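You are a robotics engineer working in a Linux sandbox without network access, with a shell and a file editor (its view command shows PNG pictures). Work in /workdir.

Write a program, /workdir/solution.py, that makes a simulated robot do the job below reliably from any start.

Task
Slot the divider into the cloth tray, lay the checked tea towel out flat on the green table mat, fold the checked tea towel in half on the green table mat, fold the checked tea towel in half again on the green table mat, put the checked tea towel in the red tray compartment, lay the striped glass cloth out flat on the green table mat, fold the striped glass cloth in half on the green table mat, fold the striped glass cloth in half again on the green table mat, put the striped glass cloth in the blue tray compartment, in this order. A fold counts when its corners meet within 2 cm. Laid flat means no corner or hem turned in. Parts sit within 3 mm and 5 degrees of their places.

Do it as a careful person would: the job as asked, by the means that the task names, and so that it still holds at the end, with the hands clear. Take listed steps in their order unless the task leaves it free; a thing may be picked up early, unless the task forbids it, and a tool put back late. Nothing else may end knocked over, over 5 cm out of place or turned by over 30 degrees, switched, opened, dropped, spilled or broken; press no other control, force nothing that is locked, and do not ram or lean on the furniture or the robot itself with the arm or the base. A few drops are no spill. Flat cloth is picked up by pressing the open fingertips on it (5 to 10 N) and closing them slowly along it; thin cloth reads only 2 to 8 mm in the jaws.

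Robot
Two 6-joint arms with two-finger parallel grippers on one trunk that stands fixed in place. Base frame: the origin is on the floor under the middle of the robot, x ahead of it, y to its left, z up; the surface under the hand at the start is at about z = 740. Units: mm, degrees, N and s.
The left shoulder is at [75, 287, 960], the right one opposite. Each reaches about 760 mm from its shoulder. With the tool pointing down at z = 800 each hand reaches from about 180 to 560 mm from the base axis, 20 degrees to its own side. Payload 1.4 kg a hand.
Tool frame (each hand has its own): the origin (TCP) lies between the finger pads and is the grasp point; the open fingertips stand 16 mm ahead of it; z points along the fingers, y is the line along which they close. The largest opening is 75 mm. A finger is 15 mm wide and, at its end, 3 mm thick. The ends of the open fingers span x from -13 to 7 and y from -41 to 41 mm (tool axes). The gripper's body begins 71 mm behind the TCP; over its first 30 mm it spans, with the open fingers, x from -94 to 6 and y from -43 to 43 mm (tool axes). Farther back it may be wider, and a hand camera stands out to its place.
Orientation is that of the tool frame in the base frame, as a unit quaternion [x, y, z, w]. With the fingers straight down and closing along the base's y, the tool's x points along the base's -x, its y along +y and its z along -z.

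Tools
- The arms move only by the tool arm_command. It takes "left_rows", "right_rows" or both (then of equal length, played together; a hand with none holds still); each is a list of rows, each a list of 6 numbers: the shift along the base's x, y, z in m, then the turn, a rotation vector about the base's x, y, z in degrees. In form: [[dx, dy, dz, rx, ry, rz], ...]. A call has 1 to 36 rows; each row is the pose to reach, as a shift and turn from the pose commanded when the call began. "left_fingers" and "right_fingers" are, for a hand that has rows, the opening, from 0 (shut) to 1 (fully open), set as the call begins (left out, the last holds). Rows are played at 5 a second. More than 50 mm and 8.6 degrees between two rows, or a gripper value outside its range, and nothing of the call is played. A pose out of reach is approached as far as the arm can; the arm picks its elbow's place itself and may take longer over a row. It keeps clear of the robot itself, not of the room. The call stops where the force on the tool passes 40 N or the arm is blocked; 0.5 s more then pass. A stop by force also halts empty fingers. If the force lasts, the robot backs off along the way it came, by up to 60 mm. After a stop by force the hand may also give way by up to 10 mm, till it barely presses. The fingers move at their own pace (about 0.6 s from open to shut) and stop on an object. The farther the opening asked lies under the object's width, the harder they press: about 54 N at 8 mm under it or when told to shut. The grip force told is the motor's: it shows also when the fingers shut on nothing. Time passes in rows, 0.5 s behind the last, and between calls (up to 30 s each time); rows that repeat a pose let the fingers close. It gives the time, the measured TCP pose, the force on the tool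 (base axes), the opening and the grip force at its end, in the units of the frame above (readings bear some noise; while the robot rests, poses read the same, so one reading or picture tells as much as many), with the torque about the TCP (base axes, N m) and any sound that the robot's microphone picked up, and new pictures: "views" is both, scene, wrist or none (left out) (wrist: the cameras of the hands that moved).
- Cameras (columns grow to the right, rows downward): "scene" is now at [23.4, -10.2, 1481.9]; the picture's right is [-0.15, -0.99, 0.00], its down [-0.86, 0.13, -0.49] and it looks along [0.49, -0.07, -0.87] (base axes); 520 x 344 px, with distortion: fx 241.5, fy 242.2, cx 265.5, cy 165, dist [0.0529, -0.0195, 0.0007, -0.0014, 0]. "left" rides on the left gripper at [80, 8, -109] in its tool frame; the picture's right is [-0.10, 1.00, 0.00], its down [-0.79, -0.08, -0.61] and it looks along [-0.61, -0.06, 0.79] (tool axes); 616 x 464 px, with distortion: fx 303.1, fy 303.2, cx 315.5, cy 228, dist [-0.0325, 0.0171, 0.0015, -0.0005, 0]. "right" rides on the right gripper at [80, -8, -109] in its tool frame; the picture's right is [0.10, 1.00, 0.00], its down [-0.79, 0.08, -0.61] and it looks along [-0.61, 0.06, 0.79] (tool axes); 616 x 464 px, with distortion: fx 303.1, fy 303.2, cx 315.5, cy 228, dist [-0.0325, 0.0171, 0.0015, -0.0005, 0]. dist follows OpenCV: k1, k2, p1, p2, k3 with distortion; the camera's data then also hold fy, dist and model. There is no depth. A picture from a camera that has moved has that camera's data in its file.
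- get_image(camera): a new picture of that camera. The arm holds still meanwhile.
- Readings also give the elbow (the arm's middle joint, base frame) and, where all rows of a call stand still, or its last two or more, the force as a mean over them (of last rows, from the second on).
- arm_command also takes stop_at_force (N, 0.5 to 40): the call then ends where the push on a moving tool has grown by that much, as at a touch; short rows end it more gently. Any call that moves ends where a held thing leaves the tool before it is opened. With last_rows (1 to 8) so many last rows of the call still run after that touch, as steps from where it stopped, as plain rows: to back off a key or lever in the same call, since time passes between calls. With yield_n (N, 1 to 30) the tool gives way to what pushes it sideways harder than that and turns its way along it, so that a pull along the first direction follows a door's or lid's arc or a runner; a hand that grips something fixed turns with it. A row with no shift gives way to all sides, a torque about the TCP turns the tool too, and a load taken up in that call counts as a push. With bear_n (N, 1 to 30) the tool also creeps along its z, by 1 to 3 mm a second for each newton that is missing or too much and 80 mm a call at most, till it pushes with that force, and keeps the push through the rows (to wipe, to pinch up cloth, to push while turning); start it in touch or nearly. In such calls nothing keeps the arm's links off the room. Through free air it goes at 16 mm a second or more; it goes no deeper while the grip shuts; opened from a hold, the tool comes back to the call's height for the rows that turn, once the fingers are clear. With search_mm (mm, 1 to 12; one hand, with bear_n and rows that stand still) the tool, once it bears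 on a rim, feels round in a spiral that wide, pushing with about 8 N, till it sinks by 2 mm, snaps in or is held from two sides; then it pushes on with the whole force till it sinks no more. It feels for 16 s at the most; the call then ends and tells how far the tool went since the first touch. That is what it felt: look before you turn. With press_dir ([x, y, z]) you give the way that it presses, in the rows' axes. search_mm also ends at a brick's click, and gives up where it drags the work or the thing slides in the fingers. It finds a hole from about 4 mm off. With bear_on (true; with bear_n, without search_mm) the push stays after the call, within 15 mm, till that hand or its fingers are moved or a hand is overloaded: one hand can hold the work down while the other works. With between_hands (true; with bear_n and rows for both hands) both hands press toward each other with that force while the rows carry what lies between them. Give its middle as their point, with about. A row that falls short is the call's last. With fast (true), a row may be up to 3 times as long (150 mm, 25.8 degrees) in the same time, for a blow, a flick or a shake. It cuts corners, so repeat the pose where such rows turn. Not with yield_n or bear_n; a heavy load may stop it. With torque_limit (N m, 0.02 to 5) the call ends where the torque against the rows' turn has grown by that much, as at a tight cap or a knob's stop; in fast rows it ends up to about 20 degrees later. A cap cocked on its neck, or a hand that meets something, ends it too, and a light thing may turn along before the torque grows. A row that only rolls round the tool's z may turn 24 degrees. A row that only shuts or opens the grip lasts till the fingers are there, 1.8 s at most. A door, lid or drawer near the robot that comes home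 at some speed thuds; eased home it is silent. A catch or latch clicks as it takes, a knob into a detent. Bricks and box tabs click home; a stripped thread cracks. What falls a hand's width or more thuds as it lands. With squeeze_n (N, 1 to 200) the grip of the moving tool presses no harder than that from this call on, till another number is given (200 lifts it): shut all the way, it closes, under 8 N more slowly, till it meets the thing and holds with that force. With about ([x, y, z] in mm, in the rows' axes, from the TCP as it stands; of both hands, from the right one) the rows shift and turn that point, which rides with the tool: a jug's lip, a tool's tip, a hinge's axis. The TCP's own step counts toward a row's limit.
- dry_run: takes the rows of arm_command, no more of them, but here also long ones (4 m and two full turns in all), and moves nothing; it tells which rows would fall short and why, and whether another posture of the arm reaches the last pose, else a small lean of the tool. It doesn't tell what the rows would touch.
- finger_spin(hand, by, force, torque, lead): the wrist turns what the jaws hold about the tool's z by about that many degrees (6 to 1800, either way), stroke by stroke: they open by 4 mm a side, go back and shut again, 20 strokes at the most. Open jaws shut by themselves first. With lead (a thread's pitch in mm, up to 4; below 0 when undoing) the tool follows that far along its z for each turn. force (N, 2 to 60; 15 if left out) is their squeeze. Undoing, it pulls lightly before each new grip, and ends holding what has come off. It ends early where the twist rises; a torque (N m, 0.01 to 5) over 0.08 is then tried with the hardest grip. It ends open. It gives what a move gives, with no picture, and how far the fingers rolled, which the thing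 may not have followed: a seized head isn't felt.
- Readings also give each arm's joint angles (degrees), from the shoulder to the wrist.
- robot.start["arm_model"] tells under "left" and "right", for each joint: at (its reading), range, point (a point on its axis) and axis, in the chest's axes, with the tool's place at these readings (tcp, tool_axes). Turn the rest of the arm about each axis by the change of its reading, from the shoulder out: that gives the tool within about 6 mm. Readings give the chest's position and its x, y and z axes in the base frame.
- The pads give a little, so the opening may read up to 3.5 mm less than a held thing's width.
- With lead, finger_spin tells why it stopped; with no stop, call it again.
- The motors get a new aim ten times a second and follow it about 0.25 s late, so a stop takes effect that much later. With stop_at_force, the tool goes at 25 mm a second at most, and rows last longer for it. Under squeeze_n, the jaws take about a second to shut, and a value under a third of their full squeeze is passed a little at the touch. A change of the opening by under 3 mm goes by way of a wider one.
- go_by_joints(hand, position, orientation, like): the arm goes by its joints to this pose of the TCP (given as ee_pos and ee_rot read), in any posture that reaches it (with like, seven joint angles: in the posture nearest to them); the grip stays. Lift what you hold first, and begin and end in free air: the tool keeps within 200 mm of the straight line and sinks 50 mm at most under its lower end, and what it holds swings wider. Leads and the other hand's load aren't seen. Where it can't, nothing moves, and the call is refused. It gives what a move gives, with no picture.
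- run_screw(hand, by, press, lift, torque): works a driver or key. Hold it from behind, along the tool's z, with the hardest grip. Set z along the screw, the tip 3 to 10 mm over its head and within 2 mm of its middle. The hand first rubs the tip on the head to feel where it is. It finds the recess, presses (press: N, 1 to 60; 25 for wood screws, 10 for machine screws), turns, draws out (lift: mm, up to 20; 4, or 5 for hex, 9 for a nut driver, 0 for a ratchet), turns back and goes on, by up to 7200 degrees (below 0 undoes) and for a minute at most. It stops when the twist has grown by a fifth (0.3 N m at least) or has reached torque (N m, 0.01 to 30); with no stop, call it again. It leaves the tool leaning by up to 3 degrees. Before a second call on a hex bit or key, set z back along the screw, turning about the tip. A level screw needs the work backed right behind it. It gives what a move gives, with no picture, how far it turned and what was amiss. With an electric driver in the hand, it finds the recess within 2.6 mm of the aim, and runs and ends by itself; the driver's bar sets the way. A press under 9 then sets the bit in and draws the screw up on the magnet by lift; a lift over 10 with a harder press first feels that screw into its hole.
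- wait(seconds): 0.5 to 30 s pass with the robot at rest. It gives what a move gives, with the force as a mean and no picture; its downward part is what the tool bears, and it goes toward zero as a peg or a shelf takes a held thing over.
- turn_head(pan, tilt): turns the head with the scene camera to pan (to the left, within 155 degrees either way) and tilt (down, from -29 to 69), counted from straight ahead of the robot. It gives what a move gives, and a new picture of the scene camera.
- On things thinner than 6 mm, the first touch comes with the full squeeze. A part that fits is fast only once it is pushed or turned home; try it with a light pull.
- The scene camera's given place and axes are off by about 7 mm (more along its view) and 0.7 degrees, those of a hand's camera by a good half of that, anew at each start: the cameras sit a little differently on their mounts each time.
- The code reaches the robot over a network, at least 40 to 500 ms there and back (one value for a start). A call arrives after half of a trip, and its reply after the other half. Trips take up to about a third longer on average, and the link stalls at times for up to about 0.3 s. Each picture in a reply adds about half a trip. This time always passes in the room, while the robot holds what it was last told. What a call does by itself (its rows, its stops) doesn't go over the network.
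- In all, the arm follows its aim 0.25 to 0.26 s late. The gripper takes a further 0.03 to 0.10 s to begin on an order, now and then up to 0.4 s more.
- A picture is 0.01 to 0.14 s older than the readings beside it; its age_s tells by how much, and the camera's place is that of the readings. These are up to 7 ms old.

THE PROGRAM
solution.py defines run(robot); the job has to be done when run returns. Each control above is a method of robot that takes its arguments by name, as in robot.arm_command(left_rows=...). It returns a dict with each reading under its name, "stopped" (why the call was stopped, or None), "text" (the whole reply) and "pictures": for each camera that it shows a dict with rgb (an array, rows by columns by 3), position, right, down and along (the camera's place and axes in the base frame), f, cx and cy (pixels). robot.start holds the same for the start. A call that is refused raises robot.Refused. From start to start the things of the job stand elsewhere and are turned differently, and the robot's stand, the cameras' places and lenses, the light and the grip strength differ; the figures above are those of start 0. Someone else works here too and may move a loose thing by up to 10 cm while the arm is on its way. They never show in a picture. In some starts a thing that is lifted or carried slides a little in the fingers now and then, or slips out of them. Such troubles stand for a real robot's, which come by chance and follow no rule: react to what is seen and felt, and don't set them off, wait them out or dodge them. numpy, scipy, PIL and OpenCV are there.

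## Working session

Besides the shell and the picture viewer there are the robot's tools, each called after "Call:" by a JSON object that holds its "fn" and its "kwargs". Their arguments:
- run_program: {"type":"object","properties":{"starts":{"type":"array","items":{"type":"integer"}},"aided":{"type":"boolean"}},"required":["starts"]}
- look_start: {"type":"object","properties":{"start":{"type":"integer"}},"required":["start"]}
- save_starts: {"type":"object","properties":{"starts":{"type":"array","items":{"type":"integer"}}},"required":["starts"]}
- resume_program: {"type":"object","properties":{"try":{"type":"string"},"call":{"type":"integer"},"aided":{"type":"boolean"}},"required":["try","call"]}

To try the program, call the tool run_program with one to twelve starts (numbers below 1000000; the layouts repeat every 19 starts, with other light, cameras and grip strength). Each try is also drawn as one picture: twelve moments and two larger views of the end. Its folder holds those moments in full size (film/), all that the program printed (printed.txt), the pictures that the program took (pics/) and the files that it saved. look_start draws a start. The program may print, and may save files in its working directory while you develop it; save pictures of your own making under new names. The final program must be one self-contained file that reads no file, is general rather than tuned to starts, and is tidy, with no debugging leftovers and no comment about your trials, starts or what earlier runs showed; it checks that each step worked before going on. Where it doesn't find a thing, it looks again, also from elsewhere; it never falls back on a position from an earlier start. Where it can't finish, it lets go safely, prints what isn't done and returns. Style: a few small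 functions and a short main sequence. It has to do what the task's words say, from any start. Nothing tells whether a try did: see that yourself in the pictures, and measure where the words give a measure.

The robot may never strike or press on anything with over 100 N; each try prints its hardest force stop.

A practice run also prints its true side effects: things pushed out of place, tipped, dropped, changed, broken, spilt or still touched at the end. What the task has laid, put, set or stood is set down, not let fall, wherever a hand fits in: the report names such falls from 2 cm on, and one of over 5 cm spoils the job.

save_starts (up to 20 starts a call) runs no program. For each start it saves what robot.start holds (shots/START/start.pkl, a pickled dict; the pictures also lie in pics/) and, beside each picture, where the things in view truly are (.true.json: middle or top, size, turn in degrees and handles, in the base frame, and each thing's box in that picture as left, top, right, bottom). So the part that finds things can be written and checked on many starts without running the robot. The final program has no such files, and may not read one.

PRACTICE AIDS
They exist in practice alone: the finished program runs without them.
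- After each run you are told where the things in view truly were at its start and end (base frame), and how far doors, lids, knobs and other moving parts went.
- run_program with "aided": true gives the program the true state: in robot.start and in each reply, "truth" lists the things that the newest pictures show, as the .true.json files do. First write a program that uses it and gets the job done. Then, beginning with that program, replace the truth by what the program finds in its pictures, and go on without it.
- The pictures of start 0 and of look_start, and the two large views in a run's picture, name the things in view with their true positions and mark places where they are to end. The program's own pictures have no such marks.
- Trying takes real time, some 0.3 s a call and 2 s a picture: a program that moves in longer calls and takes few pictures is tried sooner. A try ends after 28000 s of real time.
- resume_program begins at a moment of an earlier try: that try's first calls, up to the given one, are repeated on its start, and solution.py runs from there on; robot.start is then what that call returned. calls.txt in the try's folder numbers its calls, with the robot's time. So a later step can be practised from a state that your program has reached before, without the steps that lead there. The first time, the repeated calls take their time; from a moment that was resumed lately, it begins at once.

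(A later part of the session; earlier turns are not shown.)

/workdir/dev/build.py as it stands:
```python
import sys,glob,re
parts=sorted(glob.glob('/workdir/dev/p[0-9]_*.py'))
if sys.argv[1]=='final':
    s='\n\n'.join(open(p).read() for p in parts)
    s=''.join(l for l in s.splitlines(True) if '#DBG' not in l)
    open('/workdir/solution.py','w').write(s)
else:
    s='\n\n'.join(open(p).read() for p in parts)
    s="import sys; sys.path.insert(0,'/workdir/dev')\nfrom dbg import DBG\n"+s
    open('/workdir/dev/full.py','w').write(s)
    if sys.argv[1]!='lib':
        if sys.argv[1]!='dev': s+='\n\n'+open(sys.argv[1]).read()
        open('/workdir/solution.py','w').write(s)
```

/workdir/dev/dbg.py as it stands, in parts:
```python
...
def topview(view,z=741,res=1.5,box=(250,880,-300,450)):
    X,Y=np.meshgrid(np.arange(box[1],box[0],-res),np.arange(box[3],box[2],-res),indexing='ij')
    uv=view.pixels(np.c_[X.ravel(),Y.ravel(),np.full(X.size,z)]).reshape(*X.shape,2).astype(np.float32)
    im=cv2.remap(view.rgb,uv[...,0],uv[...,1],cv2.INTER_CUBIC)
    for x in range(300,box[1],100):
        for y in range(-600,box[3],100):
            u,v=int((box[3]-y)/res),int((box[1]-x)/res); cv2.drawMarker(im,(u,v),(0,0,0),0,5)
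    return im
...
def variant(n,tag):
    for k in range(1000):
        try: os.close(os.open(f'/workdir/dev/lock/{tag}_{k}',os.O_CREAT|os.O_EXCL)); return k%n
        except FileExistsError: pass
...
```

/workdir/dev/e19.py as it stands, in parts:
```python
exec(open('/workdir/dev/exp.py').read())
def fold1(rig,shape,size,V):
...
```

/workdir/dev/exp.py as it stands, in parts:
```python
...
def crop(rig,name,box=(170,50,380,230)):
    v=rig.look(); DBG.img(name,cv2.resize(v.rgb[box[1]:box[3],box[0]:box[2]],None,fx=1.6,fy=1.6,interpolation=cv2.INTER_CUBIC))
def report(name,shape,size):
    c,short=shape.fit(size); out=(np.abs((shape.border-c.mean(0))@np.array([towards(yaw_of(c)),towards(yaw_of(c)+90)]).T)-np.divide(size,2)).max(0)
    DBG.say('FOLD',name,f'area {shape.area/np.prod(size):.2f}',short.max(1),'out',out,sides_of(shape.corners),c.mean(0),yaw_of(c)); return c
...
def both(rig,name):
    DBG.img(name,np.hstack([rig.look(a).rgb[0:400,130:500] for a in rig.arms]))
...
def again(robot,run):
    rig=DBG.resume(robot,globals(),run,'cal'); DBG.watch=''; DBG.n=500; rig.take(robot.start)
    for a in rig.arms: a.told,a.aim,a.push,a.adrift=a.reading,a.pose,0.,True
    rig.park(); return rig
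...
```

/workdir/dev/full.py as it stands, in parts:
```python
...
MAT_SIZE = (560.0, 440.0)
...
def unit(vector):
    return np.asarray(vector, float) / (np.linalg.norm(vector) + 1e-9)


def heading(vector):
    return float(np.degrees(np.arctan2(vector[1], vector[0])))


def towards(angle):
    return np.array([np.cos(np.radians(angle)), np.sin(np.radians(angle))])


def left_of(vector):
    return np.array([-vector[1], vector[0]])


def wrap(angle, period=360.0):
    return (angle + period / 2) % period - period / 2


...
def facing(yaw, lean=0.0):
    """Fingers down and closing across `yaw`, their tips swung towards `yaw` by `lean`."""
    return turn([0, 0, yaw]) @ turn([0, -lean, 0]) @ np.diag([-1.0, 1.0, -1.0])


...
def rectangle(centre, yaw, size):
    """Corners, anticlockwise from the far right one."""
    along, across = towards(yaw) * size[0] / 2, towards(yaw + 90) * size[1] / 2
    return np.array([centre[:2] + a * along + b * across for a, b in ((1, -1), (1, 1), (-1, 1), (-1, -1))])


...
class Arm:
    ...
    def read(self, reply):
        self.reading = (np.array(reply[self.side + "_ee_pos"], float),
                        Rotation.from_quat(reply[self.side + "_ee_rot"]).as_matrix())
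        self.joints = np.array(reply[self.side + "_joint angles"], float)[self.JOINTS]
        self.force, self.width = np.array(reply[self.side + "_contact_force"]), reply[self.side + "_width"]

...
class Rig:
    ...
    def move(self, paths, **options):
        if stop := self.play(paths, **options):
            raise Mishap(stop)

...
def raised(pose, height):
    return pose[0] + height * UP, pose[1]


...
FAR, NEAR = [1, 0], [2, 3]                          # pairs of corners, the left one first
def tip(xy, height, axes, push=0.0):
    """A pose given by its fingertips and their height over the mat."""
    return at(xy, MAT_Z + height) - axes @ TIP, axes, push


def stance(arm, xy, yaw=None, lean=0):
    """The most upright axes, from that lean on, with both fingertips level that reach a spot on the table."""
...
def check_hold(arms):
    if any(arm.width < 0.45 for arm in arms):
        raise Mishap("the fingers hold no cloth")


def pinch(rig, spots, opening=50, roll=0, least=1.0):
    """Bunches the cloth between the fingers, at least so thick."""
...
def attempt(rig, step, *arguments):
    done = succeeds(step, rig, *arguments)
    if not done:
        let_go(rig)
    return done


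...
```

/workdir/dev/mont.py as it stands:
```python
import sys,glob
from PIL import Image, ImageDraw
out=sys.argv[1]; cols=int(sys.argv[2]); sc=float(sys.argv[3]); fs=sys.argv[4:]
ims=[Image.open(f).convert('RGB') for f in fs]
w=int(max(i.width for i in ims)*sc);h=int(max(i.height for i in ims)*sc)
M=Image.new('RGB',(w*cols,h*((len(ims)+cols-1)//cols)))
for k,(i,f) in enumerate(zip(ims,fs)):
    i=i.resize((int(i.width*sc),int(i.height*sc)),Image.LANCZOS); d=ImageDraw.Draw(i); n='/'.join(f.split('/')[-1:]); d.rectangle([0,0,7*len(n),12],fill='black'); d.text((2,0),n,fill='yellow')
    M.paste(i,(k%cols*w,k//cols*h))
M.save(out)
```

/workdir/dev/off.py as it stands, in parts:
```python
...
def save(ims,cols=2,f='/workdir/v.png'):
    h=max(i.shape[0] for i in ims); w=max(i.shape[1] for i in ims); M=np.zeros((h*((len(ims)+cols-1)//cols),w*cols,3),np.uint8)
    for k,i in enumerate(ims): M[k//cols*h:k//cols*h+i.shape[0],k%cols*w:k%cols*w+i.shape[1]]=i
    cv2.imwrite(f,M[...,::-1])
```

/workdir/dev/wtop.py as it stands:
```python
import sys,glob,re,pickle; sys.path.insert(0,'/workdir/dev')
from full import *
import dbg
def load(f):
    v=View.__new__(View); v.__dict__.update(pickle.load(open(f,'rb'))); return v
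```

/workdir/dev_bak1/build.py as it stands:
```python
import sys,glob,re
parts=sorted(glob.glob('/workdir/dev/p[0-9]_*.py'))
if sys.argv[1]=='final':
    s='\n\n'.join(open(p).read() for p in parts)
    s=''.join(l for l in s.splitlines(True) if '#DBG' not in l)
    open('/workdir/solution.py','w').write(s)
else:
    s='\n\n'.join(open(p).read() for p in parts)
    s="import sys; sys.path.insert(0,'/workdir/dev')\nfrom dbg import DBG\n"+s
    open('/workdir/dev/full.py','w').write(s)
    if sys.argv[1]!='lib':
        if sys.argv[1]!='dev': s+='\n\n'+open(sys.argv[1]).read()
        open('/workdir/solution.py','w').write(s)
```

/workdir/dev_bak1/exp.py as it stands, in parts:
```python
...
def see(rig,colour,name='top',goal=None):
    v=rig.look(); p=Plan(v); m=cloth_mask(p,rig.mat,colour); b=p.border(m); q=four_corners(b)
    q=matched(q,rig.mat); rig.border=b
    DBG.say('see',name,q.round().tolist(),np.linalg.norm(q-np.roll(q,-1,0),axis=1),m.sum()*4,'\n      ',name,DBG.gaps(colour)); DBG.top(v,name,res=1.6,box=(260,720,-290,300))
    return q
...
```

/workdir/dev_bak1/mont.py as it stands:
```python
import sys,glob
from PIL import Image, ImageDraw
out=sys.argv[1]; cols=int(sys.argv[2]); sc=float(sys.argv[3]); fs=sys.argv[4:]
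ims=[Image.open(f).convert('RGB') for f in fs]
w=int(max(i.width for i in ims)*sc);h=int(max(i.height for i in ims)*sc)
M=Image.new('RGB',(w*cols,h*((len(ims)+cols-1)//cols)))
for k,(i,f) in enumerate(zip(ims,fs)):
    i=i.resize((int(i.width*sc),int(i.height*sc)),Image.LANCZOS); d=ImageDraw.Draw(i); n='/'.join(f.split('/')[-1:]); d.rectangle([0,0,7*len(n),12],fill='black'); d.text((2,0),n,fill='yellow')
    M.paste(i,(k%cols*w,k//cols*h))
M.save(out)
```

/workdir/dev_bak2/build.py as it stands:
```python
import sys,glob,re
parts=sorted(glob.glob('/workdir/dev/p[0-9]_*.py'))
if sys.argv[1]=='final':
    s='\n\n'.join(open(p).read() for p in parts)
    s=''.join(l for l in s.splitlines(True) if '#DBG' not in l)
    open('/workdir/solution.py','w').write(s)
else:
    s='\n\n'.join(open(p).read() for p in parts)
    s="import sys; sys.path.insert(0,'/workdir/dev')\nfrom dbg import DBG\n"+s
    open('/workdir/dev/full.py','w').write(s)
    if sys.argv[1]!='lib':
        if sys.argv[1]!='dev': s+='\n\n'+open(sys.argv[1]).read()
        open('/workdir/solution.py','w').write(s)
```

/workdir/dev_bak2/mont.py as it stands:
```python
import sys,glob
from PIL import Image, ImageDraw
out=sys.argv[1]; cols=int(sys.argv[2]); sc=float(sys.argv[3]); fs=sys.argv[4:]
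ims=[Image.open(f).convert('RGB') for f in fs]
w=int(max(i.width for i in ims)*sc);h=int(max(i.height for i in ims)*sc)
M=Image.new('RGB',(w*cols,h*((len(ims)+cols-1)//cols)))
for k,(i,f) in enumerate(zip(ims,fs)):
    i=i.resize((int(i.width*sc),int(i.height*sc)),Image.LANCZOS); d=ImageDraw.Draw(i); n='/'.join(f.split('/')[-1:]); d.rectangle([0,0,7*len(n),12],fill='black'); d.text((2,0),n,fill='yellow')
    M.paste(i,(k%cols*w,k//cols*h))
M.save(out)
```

Call:
{"fn": "resume_program", "kwargs": {"try": "040_start134", "call": 105}}

```text
start 134: the program ran to its end; ended at 232 s after 38 calls; force stops 0; side effects: none; picture: runs/043_start134/film.png
truly, at the start (base frame, mm): cloth tray middle [502.0, -422.0, 760.0], turned -91.0 degrees; tray divider middle [465.0, -266.0, 766.0], turned -3.0 degrees; checked tea towel middle [607.0, 301.0, 754.0]; green table mat top [575.0, -30.0, 741.0], turned -90.0 degrees; red tray compartment top [600.0, -423.0, 746.0], turned -91.0 degrees; striped glass cloth middle [398.0, 305.0, 750.0]; blue tray compartment top [404.0, -420.0, 746.0], turned -91.0 degrees; lemon curd jar middle [385.0, -660.0, 766.0], turned -90.0 degrees; plum jam jar middle [375.0, -755.0, 766.0], turned -90.0 degrees; shortbread box middle [505.0, -660.0, 756.0], turned 3.0 degrees; fudge box middle [490.0, -750.0, 755.0], turned -4.0 degrees
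truly, at the end (base frame, mm): cloth tray middle [502.0, -422.0, 760.0], turned -91.0 degrees; tray divider middle [502.0, -422.0, 772.0], turned -91.0 degrees; checked tea towel middle [490.0, -60.0, 745.0]; green table mat top [575.0, -30.0, 741.0], turned -90.0 degrees; red tray compartment top [600.0, -423.0, 746.0], turned -91.0 degrees; striped glass cloth middle [398.0, 303.0, 750.0]; blue tray compartment top [404.0, -420.0, 746.0], turned -91.0 degrees; lemon curd jar middle [385.0, -660.0, 766.0], turned -90.0 degrees; shortbread box middle [505.0, -660.0, 756.0], turned 3.0 degrees; plum jam jar middle [375.0, -755.0, 766.0], turned -90.0 degrees
```

```bash
cd /workdir; cd runs/043*; grep -E 'FOLD|spots|MISH|CRASH' log.txt; python3 ../../dev/mont.py /workdir/v.png 1 0.8 x_*a_pinch* x_*a_hang* x_*a_low* x_*a_end*; python3 ../../dev/mont.py /workdir/v2.png 3 1 x_*top* x_*half*
```

```text
[505 178s] FOLD flat area 1.02 [10.6  2.8  8.7 10.6] out [11.3  5.7] [378.2 310.1 398.2 301.9] [477.1 -32.4] -1.1
[505 178s] spots [343.9 -31. ] [600.1 -29.2] [[630.0, -218.0], [642.0, 160.0], [332.0, 168.0], [328.36902976635565, -230.19992415774246]]
[536 228s] FOLD half area 1.03 [8.1 8.1 7.3 7.9] out [11.5  6.1] [180.3 306.5 197.6 294.1] [496.6 -56. ] -3.05
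```

View /workdir/v.png

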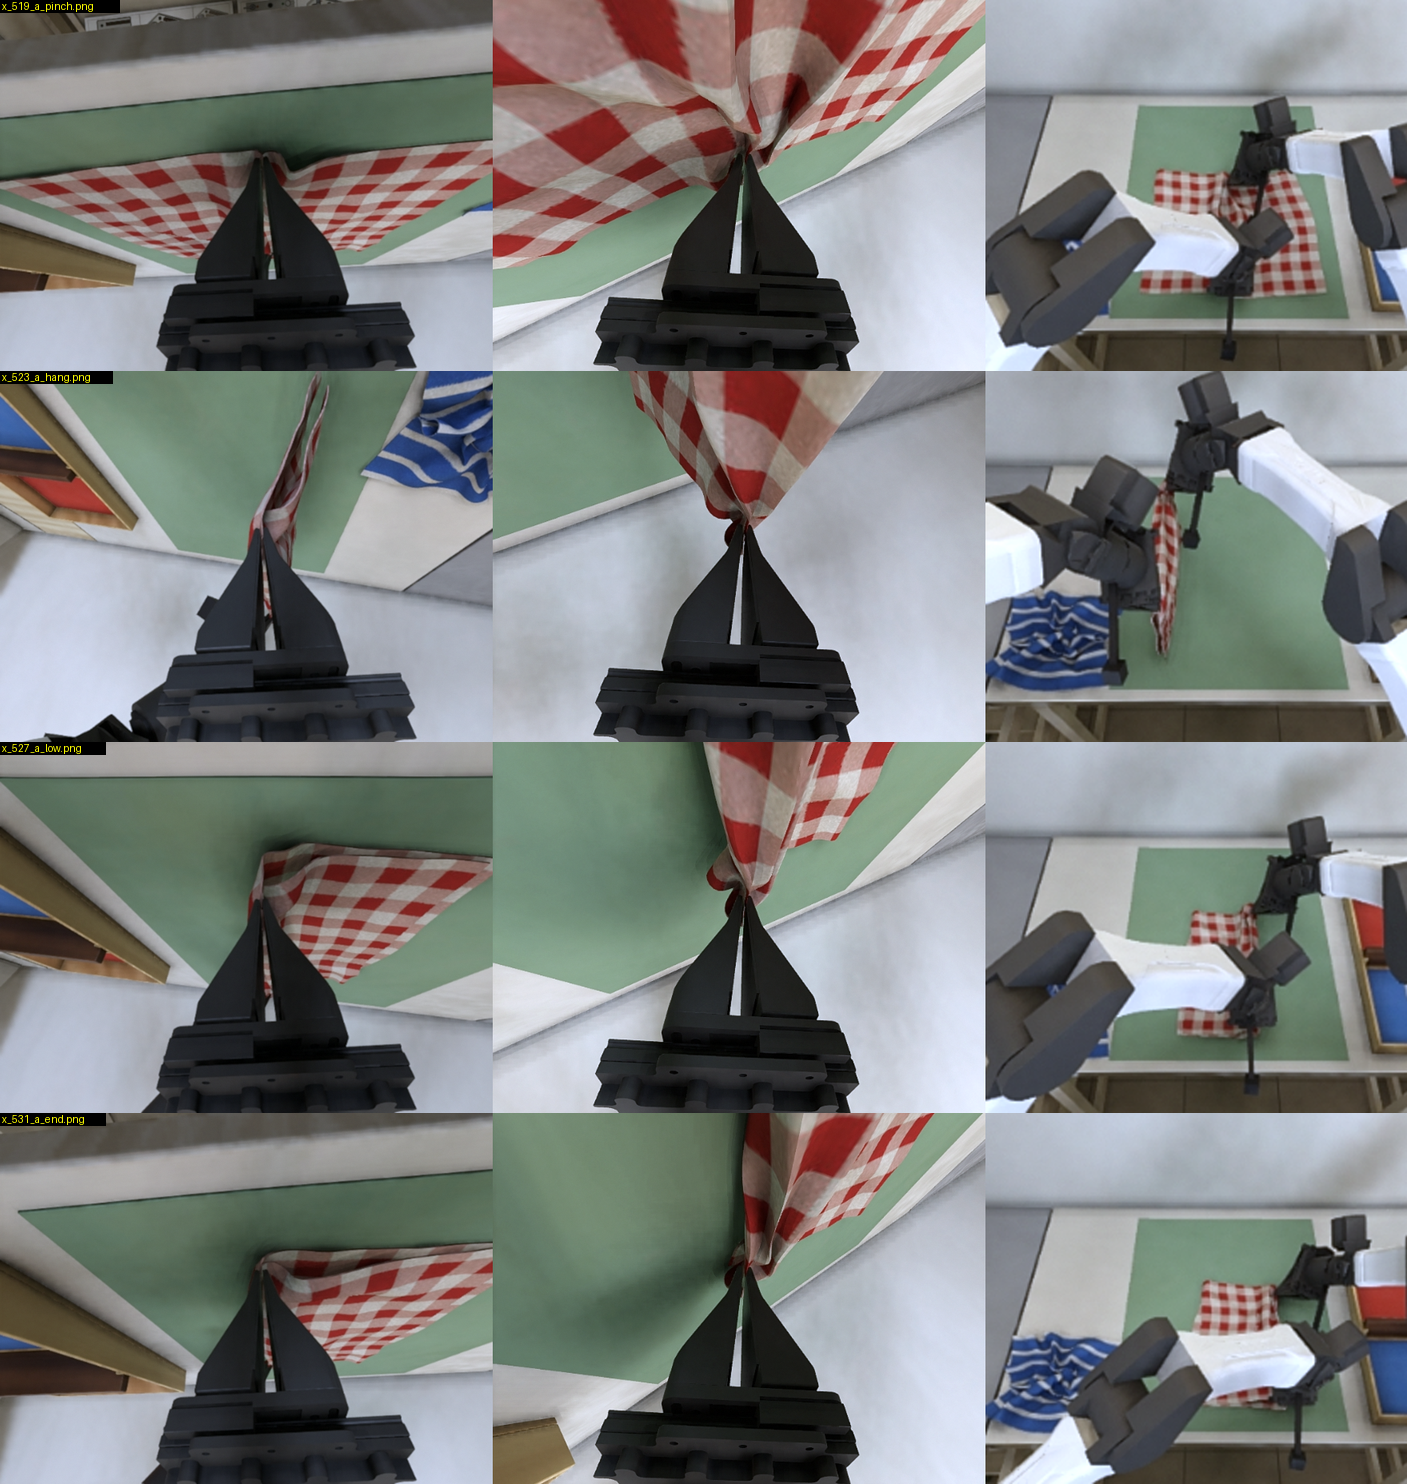

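View /workdir/v2.png

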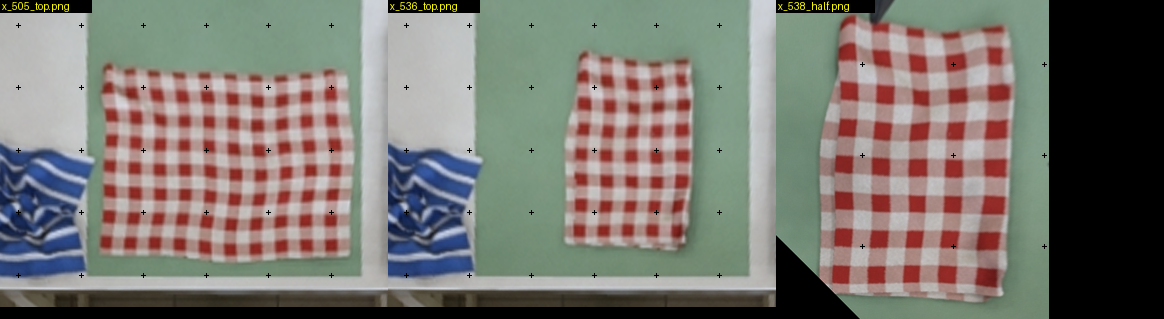

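```bash
cd /workdir; for s in 129 130 131 132 133 134; do echo == $s; grep -hE 'flat\?|MISHAP' runs/040_start$s/log.txt | cut -c1-130 | sed 's/  */ /g'; done | head -90; python3 dev/rows.py 040 '_top' 0.4
```

```text
== 129
[77 123s] flat? red on 0.00 area 0.30 [202. 121.6 217.8 217.8] [179.8 167.8 154.6 191. ] [105.5 236.9] 8.35 False
[86 150s] flat? red on 1.00 area 0.79 [86.6 5.2 50.5 86.6] [329.3 309. 360.5 236.8] [-16.4 -49.2] -19.13 False
[98 187s] flat? red on 1.00 area 1.00 [16.7 8. 11.2 16.7] [365.5 300.4 406. 297.3] [ -2.4 -11. ] -1.84 True
[105 203s] flat? red on 1.00 area 1.01 [6.9 5.4 8.6 8.6] [395.1 305.7 393. 300. ] [ -2.6 -13.9] -2.71 False
[112 218s] flat? red on 1.00 area 1.03 [4.9 4. 8.8 8.8] [398.8 310.5 394.1 302.5] [-0.4 -9.2] -1.39 True
[167 365s] flat? blue on 0.01 area 0.54 [106. 106. 52.3 77. ] [237.7 170.5 224.9 182. ] [-27.7 351.4] -6.42 False
[176 391s] flat? blue on 0.98 area 0.99 [26.5 6.6 6.7 26.5] [255.9 279.2 281.3 285.1] [29.6 69. ] -31.59 False
[183 408s] flat? blue on 1.00 area 0.99 [19.8 6.2 9.2 19.8] [266.3 278.2 274.1 280.1] [-7.4 2. ] 1.3 True
[190 422s] flat? blue on 1.00 area 1.00 [11.5 4.3 10.4 11.5] [277.2 281.8 281.7 279.1] [-8.9 2. ] 0.69 True
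== 130
[77 100s] flat? red on 0.00 area 0.30 [203.7 121.2 218.2 218.2] [176.1 169.5 154. 193.3] [104.7 235. ] 6.59 False
[86 124s] flat? red on 1.00 area 0.81 [56.6 38.8 68.1 68.1] [347.2 311.3 356.7 241.7] [-26. -25.4] -27.98 False
[98 157s] flat? red on 1.00 area 1.01 [13.1 8.1 11.6 13.1] [368.6 311. 398.5 302.2] [-1.7 -4.5] -2.64 True
[105 172s] flat? red on 1.00 area 1.01 [14.3 14.3 9.5 9.3] [372. 292.9 398.1 311.1] [-4.2 -5.1] -1.98 True
[112 186s] flat? red on 1.00 area 1.02 [12. 4.8 12.3 12.3] [376.7 304.3 388.4 302.1] [-3.4 -7.2] -3.54 False
[119 199s] flat? red on 1.00 area 1.02 [10. 7.8 7.8 10. ] [386.6 298. 396. 317.8] [-4.4 -4.7] 0.13 True
[173 328s] flat? blue on 0.01 area 0.52 [97.8 90.8 51.5 97.8] [232.9 170. 224.5 182.5] [-27.8 303.9] -4.66 False
[182 352s] flat? blue on 1.00 area 0.95 [14.4 8.3 33.6 33.6] [268.8 278.9 251.8 268.1] [12.8 60.9] -20.04 False
[194 381s] MISHAP hang the fingers catch too little cloth
[197 385s] flat? blue on 1.00 area 0.95 [ 7.4 8.1 34.4 34.4] [275.2 284.8 253.8 261.8] [11.4 58.1] -23.05 False
[209 414s] flat? blue on 1.00 area 0.80 [42.2 30.6 52.4 52.4] [284.4 252.4 248.4 196.5] [-57.5 -6.5] -1.5 False
[221 446s] flat? blue on 1.00 area 0.83 [31.9 48.4 49.7 40.1] [277.1 219.3 280.8 210.9] [ 13.1 -15.4] 12.47 False
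[233 474s] flat? blue on 1.00 area 0.86 [63.5 16.2 17.3 63.5] [279.6 255.6 271.8 213. ] [-30.1 5.2] 3.1 False
[245 505s] flat? blue on 1.00 area 0.86 [40. 32.3 36.6 40. ] [262.3 242. 285.2 205.9] [ 16.8 -16.5] 10.25 False
[257 534s] flat? blue on 1.00 area 0.94 [21.1 16.6 16.6 16.9] [267.3 242.3 267.6 274.6] [-33.5 3.7] 2.85 False
[264 548s] flat? blue on 1.00 area 0.96 [17.7 14. 16.1 14.5] [271.8 252.2 273.9 276.3] [12.1 4.1] -5.62 False
[271 560s] flat? blue on 1.00 area 0.99 [13.4 11.6 9.6 9.2] [265.1 253.4 286.9 281.9] [-8. -0.8] 0.37 True
[278 573s] flat? blue on 1.00 area 0.97 [16.4 13.2 12.9 11. ] [271.7 253.5 279.6 277.9] [0.2 1.9] -3.41 True
[285 586s] flat? blue on 1.00 area 0.94 [17.8 19.5 19.6 12.4] [270.4 256.7 281.1 275.4] [ 6.3 -1.2] -3.48 True
[297 620s] flat? blue on 1.00 area 0.95 [27.1 11.3 12. 16.2] [264.7 254. 279.7 290.6] [15.5 3.1] 0.17 True
[304 633s] flat? blue on 1.00 area 0.95 [26.2 9.4 11.4 14.6] [266.6 271.2 287.2 270.1] [18.7 4. ] -2.64 False
== 131
[77 115s] flat? red on 0.00 area 0.30 [245.2 118.8 181.7 245.2] [154.8 142.2 200.4 200.3] [194.4 238.5] -2.11 False
[86 142s] flat? red on 1.00 area 0.82 [47.5 36.8 39.2 47.5] [338.6 308.9 379. 233.8] [ -8.2 -18.5] -19.4 False
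[98 177s] flat? red on 1.00 area 1.01 [10.2 4.8 10.7 12.1] [390.2 311.3 388. 306.3] [ 7.2 -13.4] -0.57 True
[105 192s] flat? red on 1.00 area 1.01 [ 8.6 3.4 10.2 10.4] [384.6 308. 392. 302.6] [ 5.9 -13.1] -0.86 True
[159 331s] flat? blue on 0.01 area 0.53 [108.7 108.7 55.4 76.8] [234.9 162.1 228.7 182.5] [-24.5 353.2] -7.19 False
[168 356s] flat? blue on 0.95 area 0.99 [27.5 8.1 9.8 27.5] [256.1 279.2 278.3 279.7] [14.2 87.7] -34.75 False
[175 373s] flat? blue on 1.00 area 1.00 [22.2 4.7 8.2 22.2] [265.9 280.4 275.5 283.2] [-8.6 1.3] 0.37 True
[182 386s] flat? blue on 1.00 area 1.00 [17.9 3.3 9.4 17.9] [270.5 282.8 282.8 269.6] [-11.4 -6.1] -3.46 False
[189 402s] flat? blue on 1.00 area 1.01 [16. 2.8 8.5 16. ] [270.7 282.1 276.3 286.2] [ 0.7 -14.5] 0.57 True
[196 416s] flat? blue on 1.00 area 1.01 [15.7 2.2 7.2 15.7] [272.1 283.4 283.6 276.3] [ -2.1 -22. ] -2.38 False
[208 451s] flat? blue on 1.00 area 0.98 [22.6 3.5 10.2 22.6] [247.5 271.2 284.3 280.1] [ 6.2 -18.6] -2.8 False
[215 467s] flat? blue on 1.00 area 1.01 [11.1 3.8 4.9 11.1] [273.1 280.5 277. 292.2] [-0.1 -4.6] 0.66 True
== 132
[77 109s] flat? red on 0.00 area 0.30 [203.7 122.9 220.3 220.3] [176.9 161.5 161.2 192.2] [101.5 236.4] 9.76 False
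[86 135s] flat? red on 1.00 area 0.81 [82.5 5.6 45.6 82.5] [324.6 310.3 384.8 235.8] [ -6.9 -42.6] -21.15 False
[105 182s] flat? red on 1.00 area 1.03 [11.1 4.8 7.2 11.1] [375.4 301.7 399.6 305.9] [ -2.5 -10.9] -1.18 True
[112 196s] flat? red on 1.00 area 1.04 [3.1 4.6 5.2 5.2] [400. 298. 400.2 310.9] [ -2.6 -11.8] -1.34 False
[119 209s] flat? red on 1.00 area 1.04 [7.6 4.4 5.6 7.6] [390.1 300.2 396. 309.9] [-2.4 -6.4] 0.76 True
[137 255s] MISHAP fold1 the fingers catch too little cloth
[155 298s] MISHAP fold2 the fingers catch too little cloth
[176 342s] MISHAP put the fingers catch too little cloth
[180 348s] flat? blue on 0.00 area 0.51 [107.1 94.2 51.8 107.1] [230. 170.1 216.6 176.8] [-35.1 303.6] -4.27 False
[189 373s] flat? blue on 1.00 area 0.87 [26.4 28.4 25.5 25.5] [244.8 290.1 256.3 253.1] [-4.7 76.4] -6.4 False
[196 388s] flat? blue on 1.00 area 0.81 [37.3 31. 31. 45.2] [246.6 260.7 254.8 251.9] [-17.7 15.5] 4.42 False
[208 422s] flat? blue on 1.00 area 0.91 [32.3 32.3 21.8 21.8] [215.3 281.6 255.1 288.5] [ 5.7 -12.2] 4.16 False
[220 453s] flat? blue on 0.99 area 0.90 [17. 20.5 51.7 52.2] [268.6 256.9 226.4 293.4] [-29.9 -16.7] 8.7 False
[232 477s] MISHAP hang the fingers catch too little cloth
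[237 485s] flat? blue on 1.00 area 0.89 [23.6 23.6 49.3 49.3] [262.4 250.6 232.4 284. ] [-31.6 -13.4] 10.24 False
[249 517s] flat? blue on 0.99 area 0.90 [25.6 25.6 36.3 36.3] [264.4 244. 256.5 306.1] [-32.2 3.2] 7.12 False
[261 551s] flat? blue on 0.97 area 0.39 [151.2 105.3 105.3 151.2] [ 53.9 239.3 189.2 322.7] [-10.6 101.9] -23.62 False
[262 556s] MISHAP hang out of reach
[267 561s] flat? blue on 0.97 area 0.39 [152.1 105. 105. 152.1] [ 54.6 245.5 189.4 320.5] [-11. 100.9] -24.09 False
[267 561s] MISHAP hang a spot on the cloth is out of reach
[270 564s] flat? blue on 0.97 area 0.39 [151.8 105.3 105.3 151.8] [ 53.1 243.8 189. 322.5] [-10.6 101.9] -23.63 False
[273 571s] MISHAP hang out of reach
[278 578s] flat? blue on 0.97 area 0.40 [154.2 103.1 103.1 154.2] [ 53.9 247.1 190.7 319.5] [-11.6 102.4] -22.88 False
[278 578s] MISHAP hang a spot on the cloth is out of reach
[281 581s] flat? blue on 0.97 area 0.40 [153.7 103.4 103.4 153.7] [ 52.6 246. 188.1 326.2] [-12. 102.7] -22.75 False
[284 588s] MISHAP hang out of reach
[289 594s] flat? blue on 0.97 area 0.40 [155.7 103.2 103.2 155.7] [ 53.9 245.6 189. 315.5] [-12.9 100.9] -23.04 False
[289 594s] MISHAP hang a spot on the cloth is out of reach
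[292 598s] flat? blue on 0.97 area 0.40 [154.9 104.1 104.1 154.9] [ 53.1 245.3 188.9 317.6] [-12.5 102. ] -22.84 False
[295 605s] MISHAP hang out of reach
== 133
[101 129s] flat? red on 0.00 area 0.29 [205.8 125. 223.8 223.8] [172.6 161. 162. 194.4] [ 99. 232.5] 8.32 False
[110 155s] flat? red on 1.00 area 0.81 [77.9 4.2 46.6 77.9] [345.6 313.9 377.7 230.8] [ -9.1 -51.5] -20.17 False
[122 190s] flat? red on 1.00 area 1.03 [12.5 6.9 9.9 12.5] [371.7 304. 401.5 301.5] [ -6.5 -11.5] -1.94 False
[129 204s] flat? red on 1.00 area 1.04 [8.4 3.8 7.8 8.4] [390. 302. 401.4 304.7] [-5.7 -7.1] -0.47 True
[184 335s] flat? blue on 0.00 area 0.52 [106.2 106.2 60. 89.4] [222.2 166.9 216.9 180. ] [-29.6 362.5] -1.8 False
[193 359s] flat? blue on 0.99 area 1.01 [19.5 9. 9. 19.5] [267.8 274.9 279.9 281.2] [12.1 61.4] -19.66 False
[200 374s] flat? blue on 1.00 area 1.02 [18.6 5.5 5.5 18.6] [268.6 274.6 281.3 283.4] [-6.9 6.4] 1.97 True
[207 386s] flat? blue on 1.00 area 1.04 [3.2 1. 6.1 6.1] [286.3 284.1 290.6 275.4] [-10.3 1.5] -0.75 True
== 134
[77 104s] flat? red on 0.00 area 0.30 [202.5 122.2 218.6 218.6] [178.7 167.7 155.4 191.2] [105.2 236.5] 8.48 False
[86 129s] flat? red on 1.00 area 0.81 [56.7 38.5 72. 72. ] [345.5 309.6 358.8 235.4] [-28.8 -22.5] -27.01 False
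[98 163s] flat? red on 1.00 area 0.98 [10.2 18.1 18.1 10.2] [382.4 278.9 399.2 303.9] [ 6. -2.9] -3.63 False
[105 174s] flat? red on 1.00 area 1.02 [10.1 3.1 8.2 10.1] [387.4 310. 390.1 300. ] [ 1.2 -2.8] -2.06 True
(3410, 732)
```

```bash
cd /workdir; python3 - <<'EOF'
import glob,re,os
from PIL import Image,ImageDraw
rows=[]
for s in (129,130,131,132,133,134):
    d=f'runs/040_start{s}'; log=open(d+'/log.txt').read(); ims=[]
    for col,n in (('red',3),('blue',4)):
        ks=[int(m) for m in re.findall(r'\[(\d+) \d+s\] flat\? '+col,log)][1:1+n]
        for k in ks:
            f=f'{d}/x_{k:03d}_top.png'; i=Image.open(f).convert('RGB').crop((40,10,370,290)).resize((231,196),Image.LANCZOS); ImageDraw.Draw(i).text((1,0),f'{s} {k}',fill='black'); ims.append(i)
        ims+=[Image.new('RGB',(231,196))]*(n-len(ks))
    rows.append(ims)
M=Image.new('RGB',(231*7,196*6))
for r,ims in enumerate(rows):
    for c,i in enumerate(ims): M.paste(i,(231*c,196*r))
M.save('v.png')
EOF
```

```text
(no output)
```

View /workdir/v.png

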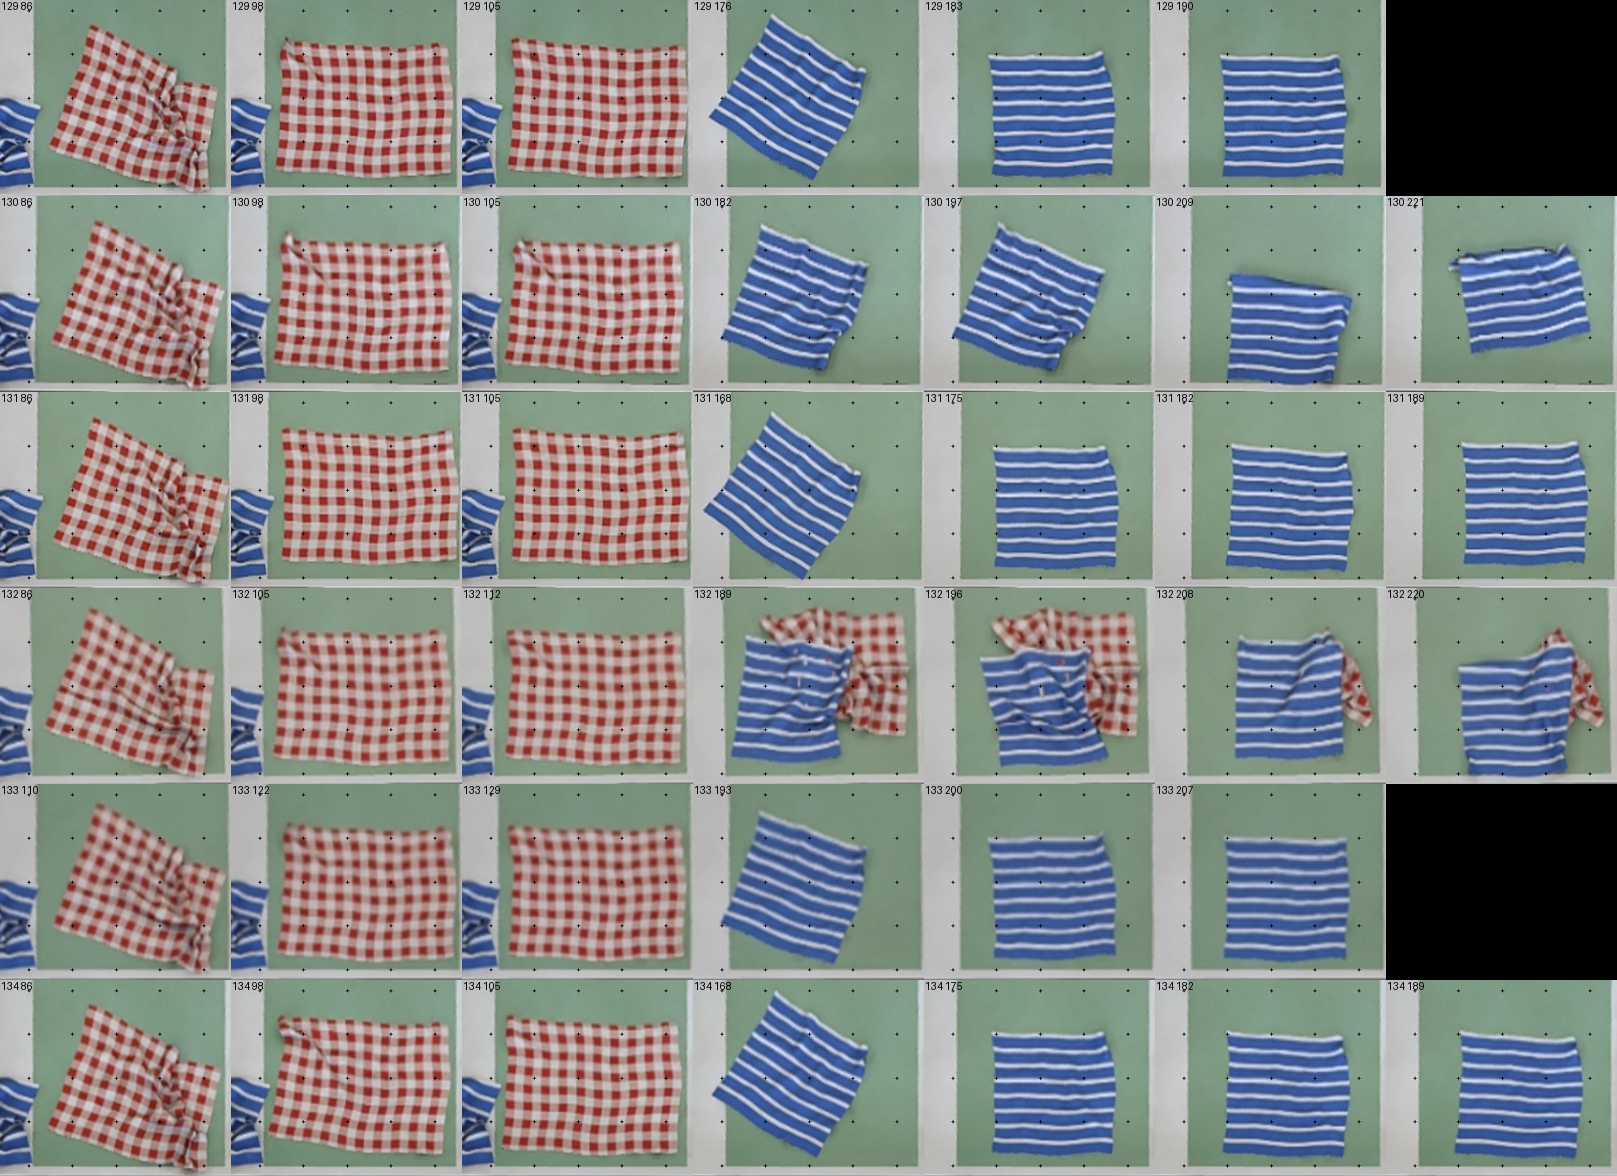

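```bash
cd /workdir; sed -n '/^\[86 /,/^\[106 /p' runs/040_start130/log.txt | cut -c1-190 | sed 's/  */ /g'; cat > dev/tv.py <<'EOF'
import sys; sys.path.insert(0,'/workdir/dev')
from wtop import *
# tv.py res x0 x1 y0 y1 cols files...
res=float(sys.argv[1]); box=tuple(map(int,sys.argv[2:6])); cols=int(sys.argv[6]); ims=[]
for f in sys.argv[7:]:
    im=np.ascontiguousarray(dbg.topview(load(f),z=743,res=res,box=box)); cv2.putText(im,re.sub(r'.*start(\d+)/v_(\d+).*',r'\1 \2',f),(2,12),0,.4,(0,0,0)); ims.append(im)
ims+=[ims[0]*0]*(-len(ims)%cols)
cv2.imwrite('/workdir/v.png',np.vstack([np.hstack(ims[k:k+cols]) for k in range(0,len(ims),cols)])[...,::-1])
EOF
python3 dev/tv.py 0.6 560 740 40 220 5 runs/040_start129/v_098* runs/040_start129/v_105* runs/040_start130/v_098* runs/040_start130/v_105* runs/040_start130/v_112* 
```

```text
[86 124s] flat? red on 1.00 area 0.81 [56.6 38.8 68.1 68.1] [347.2 311.3 356.7 241.7] [-26. -25.4] -27.98 False
[87 129s] . touch |l [651.7 37.2 790. ] e[0.2 2.4 6.9] Fz0 w39.9 t0.3 |r [ 525.7 -226.9 784.9] e[0.3 0.9 1.8] Fz2 w40.6 t0.5 
[88 130s] . touch |l [652.5 36.4 772.6] e[0.9 1.6 6.5] Fz2 w39.9 t0.2 |r [ 525.5 -227.2 768.7] e[0.1 0.6 2.6] Fz0 w40.6 t0.5 
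[89 132s] . touch |l [645.9 37.5 756.1] e[-4.8 4.2 -3.9] Fz5 w40.1 t-0.0 |r [ 520.3 -229. 758. ] e[-5. -0.7 -2.1] Fz7 w40.6 t-0.4 
[90 136s] . pinch.grip |l [644.8 33.8 755.7] e[-5.8 0.5 -4.4] Fz6 w4.4 t-0.5 |r [ 519.4 -231. 758. ] e[-5.8 -2.7 -2.1] Fz6 w2.0 t-1.0 
[91 137s] . pinch.grip |l [645.8 33.9 755.9] e[-4.8 0.6 -4.2] Fz6 w1.9 t-0.5 |r [ 519.6 -230.7 758.1] e[-5.7 -2.4 -2. ] Fz7 w1.8 t-0.9 
[92 139s] . hang |l [648.4 33.4 815.9] e[-2.2 0.2 -4.2] Fz-3 w1.9 t-0.0 |r [ 523.2 -229.5 816.9] e[-2.1 -1.2 -3.2] Fz-1 w1.8 t-0.4 
[93 143s] . hang |l [ 447.3 128.9 1076. ] e[ 1.2 -1.5 -0.1] Fz5 w1.9 t-4.6 |r [ 444.3 -198.1 1074. ] e[ 1.7 -0.5 -2.1] Fz-6 w0.7 t2.0 
[94 150s] . hang |l [613.7 128.2 776.5] e[-2.5 -0.4 -1.9] Fz-0 w2.0 t0.3 |r [ 611.9 -199.5 778.6] e[-0.8 -0.1 0.2] Fz1 w0.8 t-0.2 
[95 152s] . hang |l [612.1 128.5 759.6] e[-4.1 -0.1 0.1] Fz6 w2.0 t-0.1 |r [ 605.8 -200.2 759.1] e[-6.9 -0.8 -0.3] Fz6 w0.8 t-0.3 
[96 153s] . hang |l [614.1 136.9 757.1] e[-2.2 -1.7 -2.4] Fz5 w49.8 t-0.4 |r [ 609.3 -203.6 758.1] e[-3.3 5.8 -1.4] Fz5 w49.6 t0.2 
[97 157s] . see.park |l [329.2 355.7 957.8] e[ 5.1 -0.3 -2.2] Fz0 w49.8 t0.2 |r [ 323.6 -354.6 960.6] e[-0.5 1.6 0.6] Fz-1 w49.3 t0.1 
[98 157s] flat? red on 1.00 area 1.01 [13.1 8.1 11.6 13.1] [368.6 311. 398.5 302.2] [-1.7 -4.5] -2.64 True
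[99 162s] . touch |l [633.2 123.7 786.8] e[ 0.3 -2. 3.4] Fz1 w9.6 t-0.1 |r [ 616.7 -213.4 787.9] e[1.2 2.1 4.5] Fz1 w9.0 t0.0 
[100 164s] . touch |l [632.7 125.4 765.5] e[-0.3 -0.3 -0.9] Fz-2 w9.6 t0.1 |r [ 616.7 -214.3 769.9] e[1.2 1.3 3.5] Fz-1 w9.0 t0.0 
[101 166s] . touch |l [628. 127.1 756.2] e[-5.2 1.1 -4.3] Fz4 w9.5 t0.1 |r [ 612.1 -216.9 758.3] e[-2.3 -0.1 -2. ] Fz4 w8.1 t-0.0 
[102 168s] . stroke |l [622. 137.5 756.2] e[ 5. -9.2 -2.3] Fz1 w8.7 t-0.8 |r [ 605.5 -228.9 758.5] e[3.8 7.3 0.1] Fz3 w8.1 t0.6 
[103 169s] . stroke |l [615.6 145.6 793.4] e[-1.3 -1.1 -5.1] Fz-2 w8.8 t-0.1 |r [ 600.6 -235. 795.8] e[-1.1 1.2 -2.6] Fz-1 w8.1 t0.3 
[104 172s] . see.park |l [325.6 352.6 958.9] e[ 1.5 -3.4 -1.1] Fz-1 w8.8 t-0.1 |r [ 324.3 -357.3 957.4] e[ 0.2 -1.1 -2.6] Fz-1 w8.1 t0.1 
[105 172s] flat? red on 1.00 area 1.01 [14.3 14.3 9.5 9.3] [372. 292.9 398.1 311.1] [-4.2 -5.1] -1.98 True
[106 176s] . touch |l [617.6 125. 781.2] e[ 1.2 -1. -2.2] Fz-0 w8.8 t-0.0 |r [ 617.6 -217.7 788.9] e[0.8 1.1 5.5] Fz2 w8.1 t0.0 
```

View /workdir/v.png

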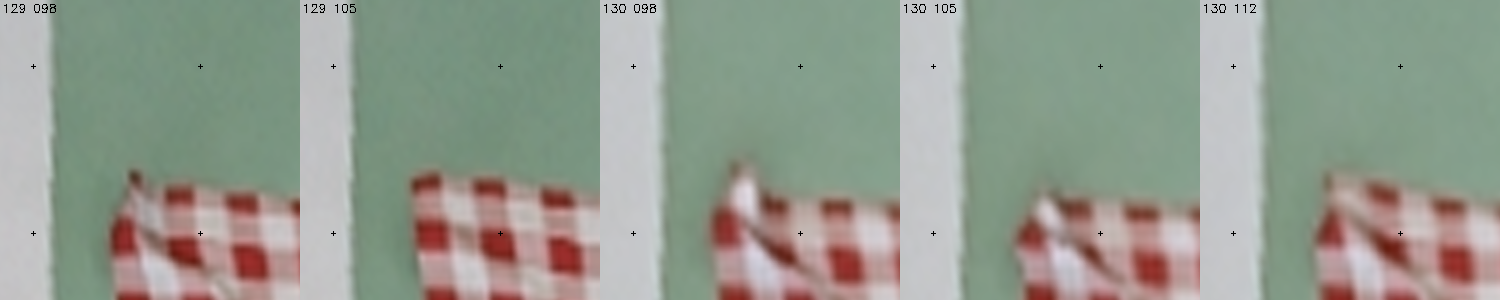

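```bash
cd /workdir; cat > dev/e20.py <<'EOF'
exec(open('/workdir/dev/exp.py').read())
def hang(rig, corners, goal, pair, AL=42, IN=15, TEN=14, SH=22, OP=48):
    ahead, depth = unit(goal[0] - goal[3]), np.linalg.norm(goal[0] - goal[3]) - 12
    spots, ends = {}, {}
    for arm, k, other in zip(rig.arms, pair, pair[::-1]):
        along = unit(corners[other] - corners[k])
        inward = left_of(along) * np.sign(left_of(along) @ (corners.mean(0) - corners[k]))
        spots[arm] = (xy := corners[k] + AL * along + IN * inward), stance(arm, xy, wrap(heading(inward), 180), 12)
        ends[arm] = (xy := goal[k] - (AL+TEN) * arm.sign * left_of(ahead) - (IN-5) * ahead), stance(arm, xy, heading(ahead), 12)
    def carry(*steps, **options):
        rig.move({arm: [tip(xy - back * ahead, height, axes if back < 0.5 * depth else facing(heading(ahead), 12))
                        for back, height in steps] for arm, (xy, axes) in ends.items()}, **options)
        check_hold(ends)
    pinch(rig, spots, 40)
    rig.move({arm: [raised(arm.aim, 60)] for arm in ends}, speed=100)
    carry((0.6 * depth, depth + 30), speed=170)
    carry((depth + 80, depth + 40), (depth + 80, depth - 70), (0.4 * depth, 50), (40, 25), (0, 20), speed=150, hold=1)
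    rig.move({arm: [tip(xy, 1, axes, 5)] for arm, (xy, axes) in ends.items()}, speed=50, hold=1)
    both(rig,'b0')
    rig.move({arm: [tip(xy + SH * arm.sign * left_of(ahead), 1, axes, 5)] for arm, (xy, axes) in ends.items()},
             speed=120, hold=3, fingers=dict.fromkeys(ends, OP), squeeze_n=200)
@guarded
def run(robot):
    V=DBG.variant(99,'p'); rig=again(robot,'040_start134'); L,R=rig.arms; DBG.say('VARIANT',V)
    colour='red'; size=(300,400)
    goal = rectangle(rig.mat_centre + ((size[0] - MAT_SIZE[0]) / 2 + 30) * towards(rig.mat_yaw), rig.mat_yaw, size)
    shape=see(rig,colour)
    for n in range(2):
        attempt(rig,hang,shape.corners,goal,FAR,*[(42,15),(56,15),(42,24)][V%3])
        shape=see(rig,colour); q=report('flat',shape,size)
EOF
python3 dev/build.py dev/e20.py
```

```text
(no output)
```

Call:
{"fn": "resume_program", "kwargs": {"try": "040_start134", "call": 86}}

```text
start 134: the program ran to its end; ended at 203 s after 33 calls; force stops 0; side effects: none; picture: runs/044_start134/film.png
truly, at the start (base frame, mm): cloth tray middle [502.0, -422.0, 760.0], turned -91.0 degrees; tray divider middle [465.0, -266.0, 766.0], turned -3.0 degrees; checked tea towel middle [607.0, 301.0, 754.0]; green table mat top [575.0, -30.0, 741.0], turned -90.0 degrees; red tray compartment top [600.0, -423.0, 746.0], turned -91.0 degrees; striped glass cloth middle [398.0, 305.0, 750.0]; blue tray compartment top [404.0, -420.0, 746.0], turned -91.0 degrees; lemon curd jar middle [385.0, -660.0, 766.0], turned -90.0 degrees; plum jam jar middle [375.0, -755.0, 766.0], turned -90.0 degrees; shortbread box middle [505.0, -660.0, 756.0], turned 3.0 degrees; fudge box middle [490.0, -750.0, 755.0], turned -4.0 degrees
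truly, at the end (base frame, mm): cloth tray middle [502.0, -422.0, 760.0], turned -91.0 degrees; tray divider middle [502.0, -422.0, 772.0], turned -91.0 degrees; checked tea towel middle [483.0, -10.0, 744.0]; green table mat top [575.0, -30.0, 741.0], turned -90.0 degrees; red tray compartment top [600.0, -423.0, 746.0], turned -91.0 degrees; striped glass cloth middle [398.0, 303.0, 750.0]; blue tray compartment top [404.0, -420.0, 746.0], turned -91.0 degrees; lemon curd jar middle [385.0, -660.0, 766.0], turned -90.0 degrees; shortbread box middle [505.0, -660.0, 756.0], turned 3.0 degrees; plum jam jar middle [375.0, -755.0, 766.0], turned -90.0 degrees
```

Call:
{"fn": "resume_program", "kwargs": {"try": "040_start134", "call": 86}}

```text
start 134: the program ran to its end; ended at 201 s after 33 calls; force stops 0; side effects: none; picture: runs/045_start134/film.png
truly, at the start (base frame, mm): cloth tray middle [502.0, -422.0, 760.0], turned -91.0 degrees; tray divider middle [465.0, -266.0, 766.0], turned -3.0 degrees; checked tea towel middle [607.0, 301.0, 754.0]; green table mat top [575.0, -30.0, 741.0], turned -90.0 degrees; red tray compartment top [600.0, -423.0, 746.0], turned -91.0 degrees; striped glass cloth middle [398.0, 305.0, 750.0]; blue tray compartment top [404.0, -420.0, 746.0], turned -91.0 degrees; lemon curd jar middle [385.0, -660.0, 766.0], turned -90.0 degrees; plum jam jar middle [375.0, -755.0, 766.0], turned -90.0 degrees; shortbread box middle [505.0, -660.0, 756.0], turned 3.0 degrees; fudge box middle [490.0, -750.0, 755.0], turned -4.0 degrees
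truly, at the end (base frame, mm): cloth tray middle [502.0, -422.0, 760.0], turned -91.0 degrees; tray divider middle [502.0, -422.0, 772.0], turned -91.0 degrees; checked tea towel middle [489.0, -29.0, 744.0]; green table mat top [575.0, -30.0, 741.0], turned -90.0 degrees; red tray compartment top [600.0, -423.0, 746.0], turned -91.0 degrees; striped glass cloth middle [398.0, 303.0, 750.0]; blue tray compartment top [404.0, -420.0, 746.0], turned -91.0 degrees; lemon curd jar middle [385.0, -660.0, 766.0], turned -90.0 degrees; shortbread box middle [505.0, -660.0, 756.0], turned 3.0 degrees; plum jam jar middle [375.0, -755.0, 766.0], turned -90.0 degrees
```

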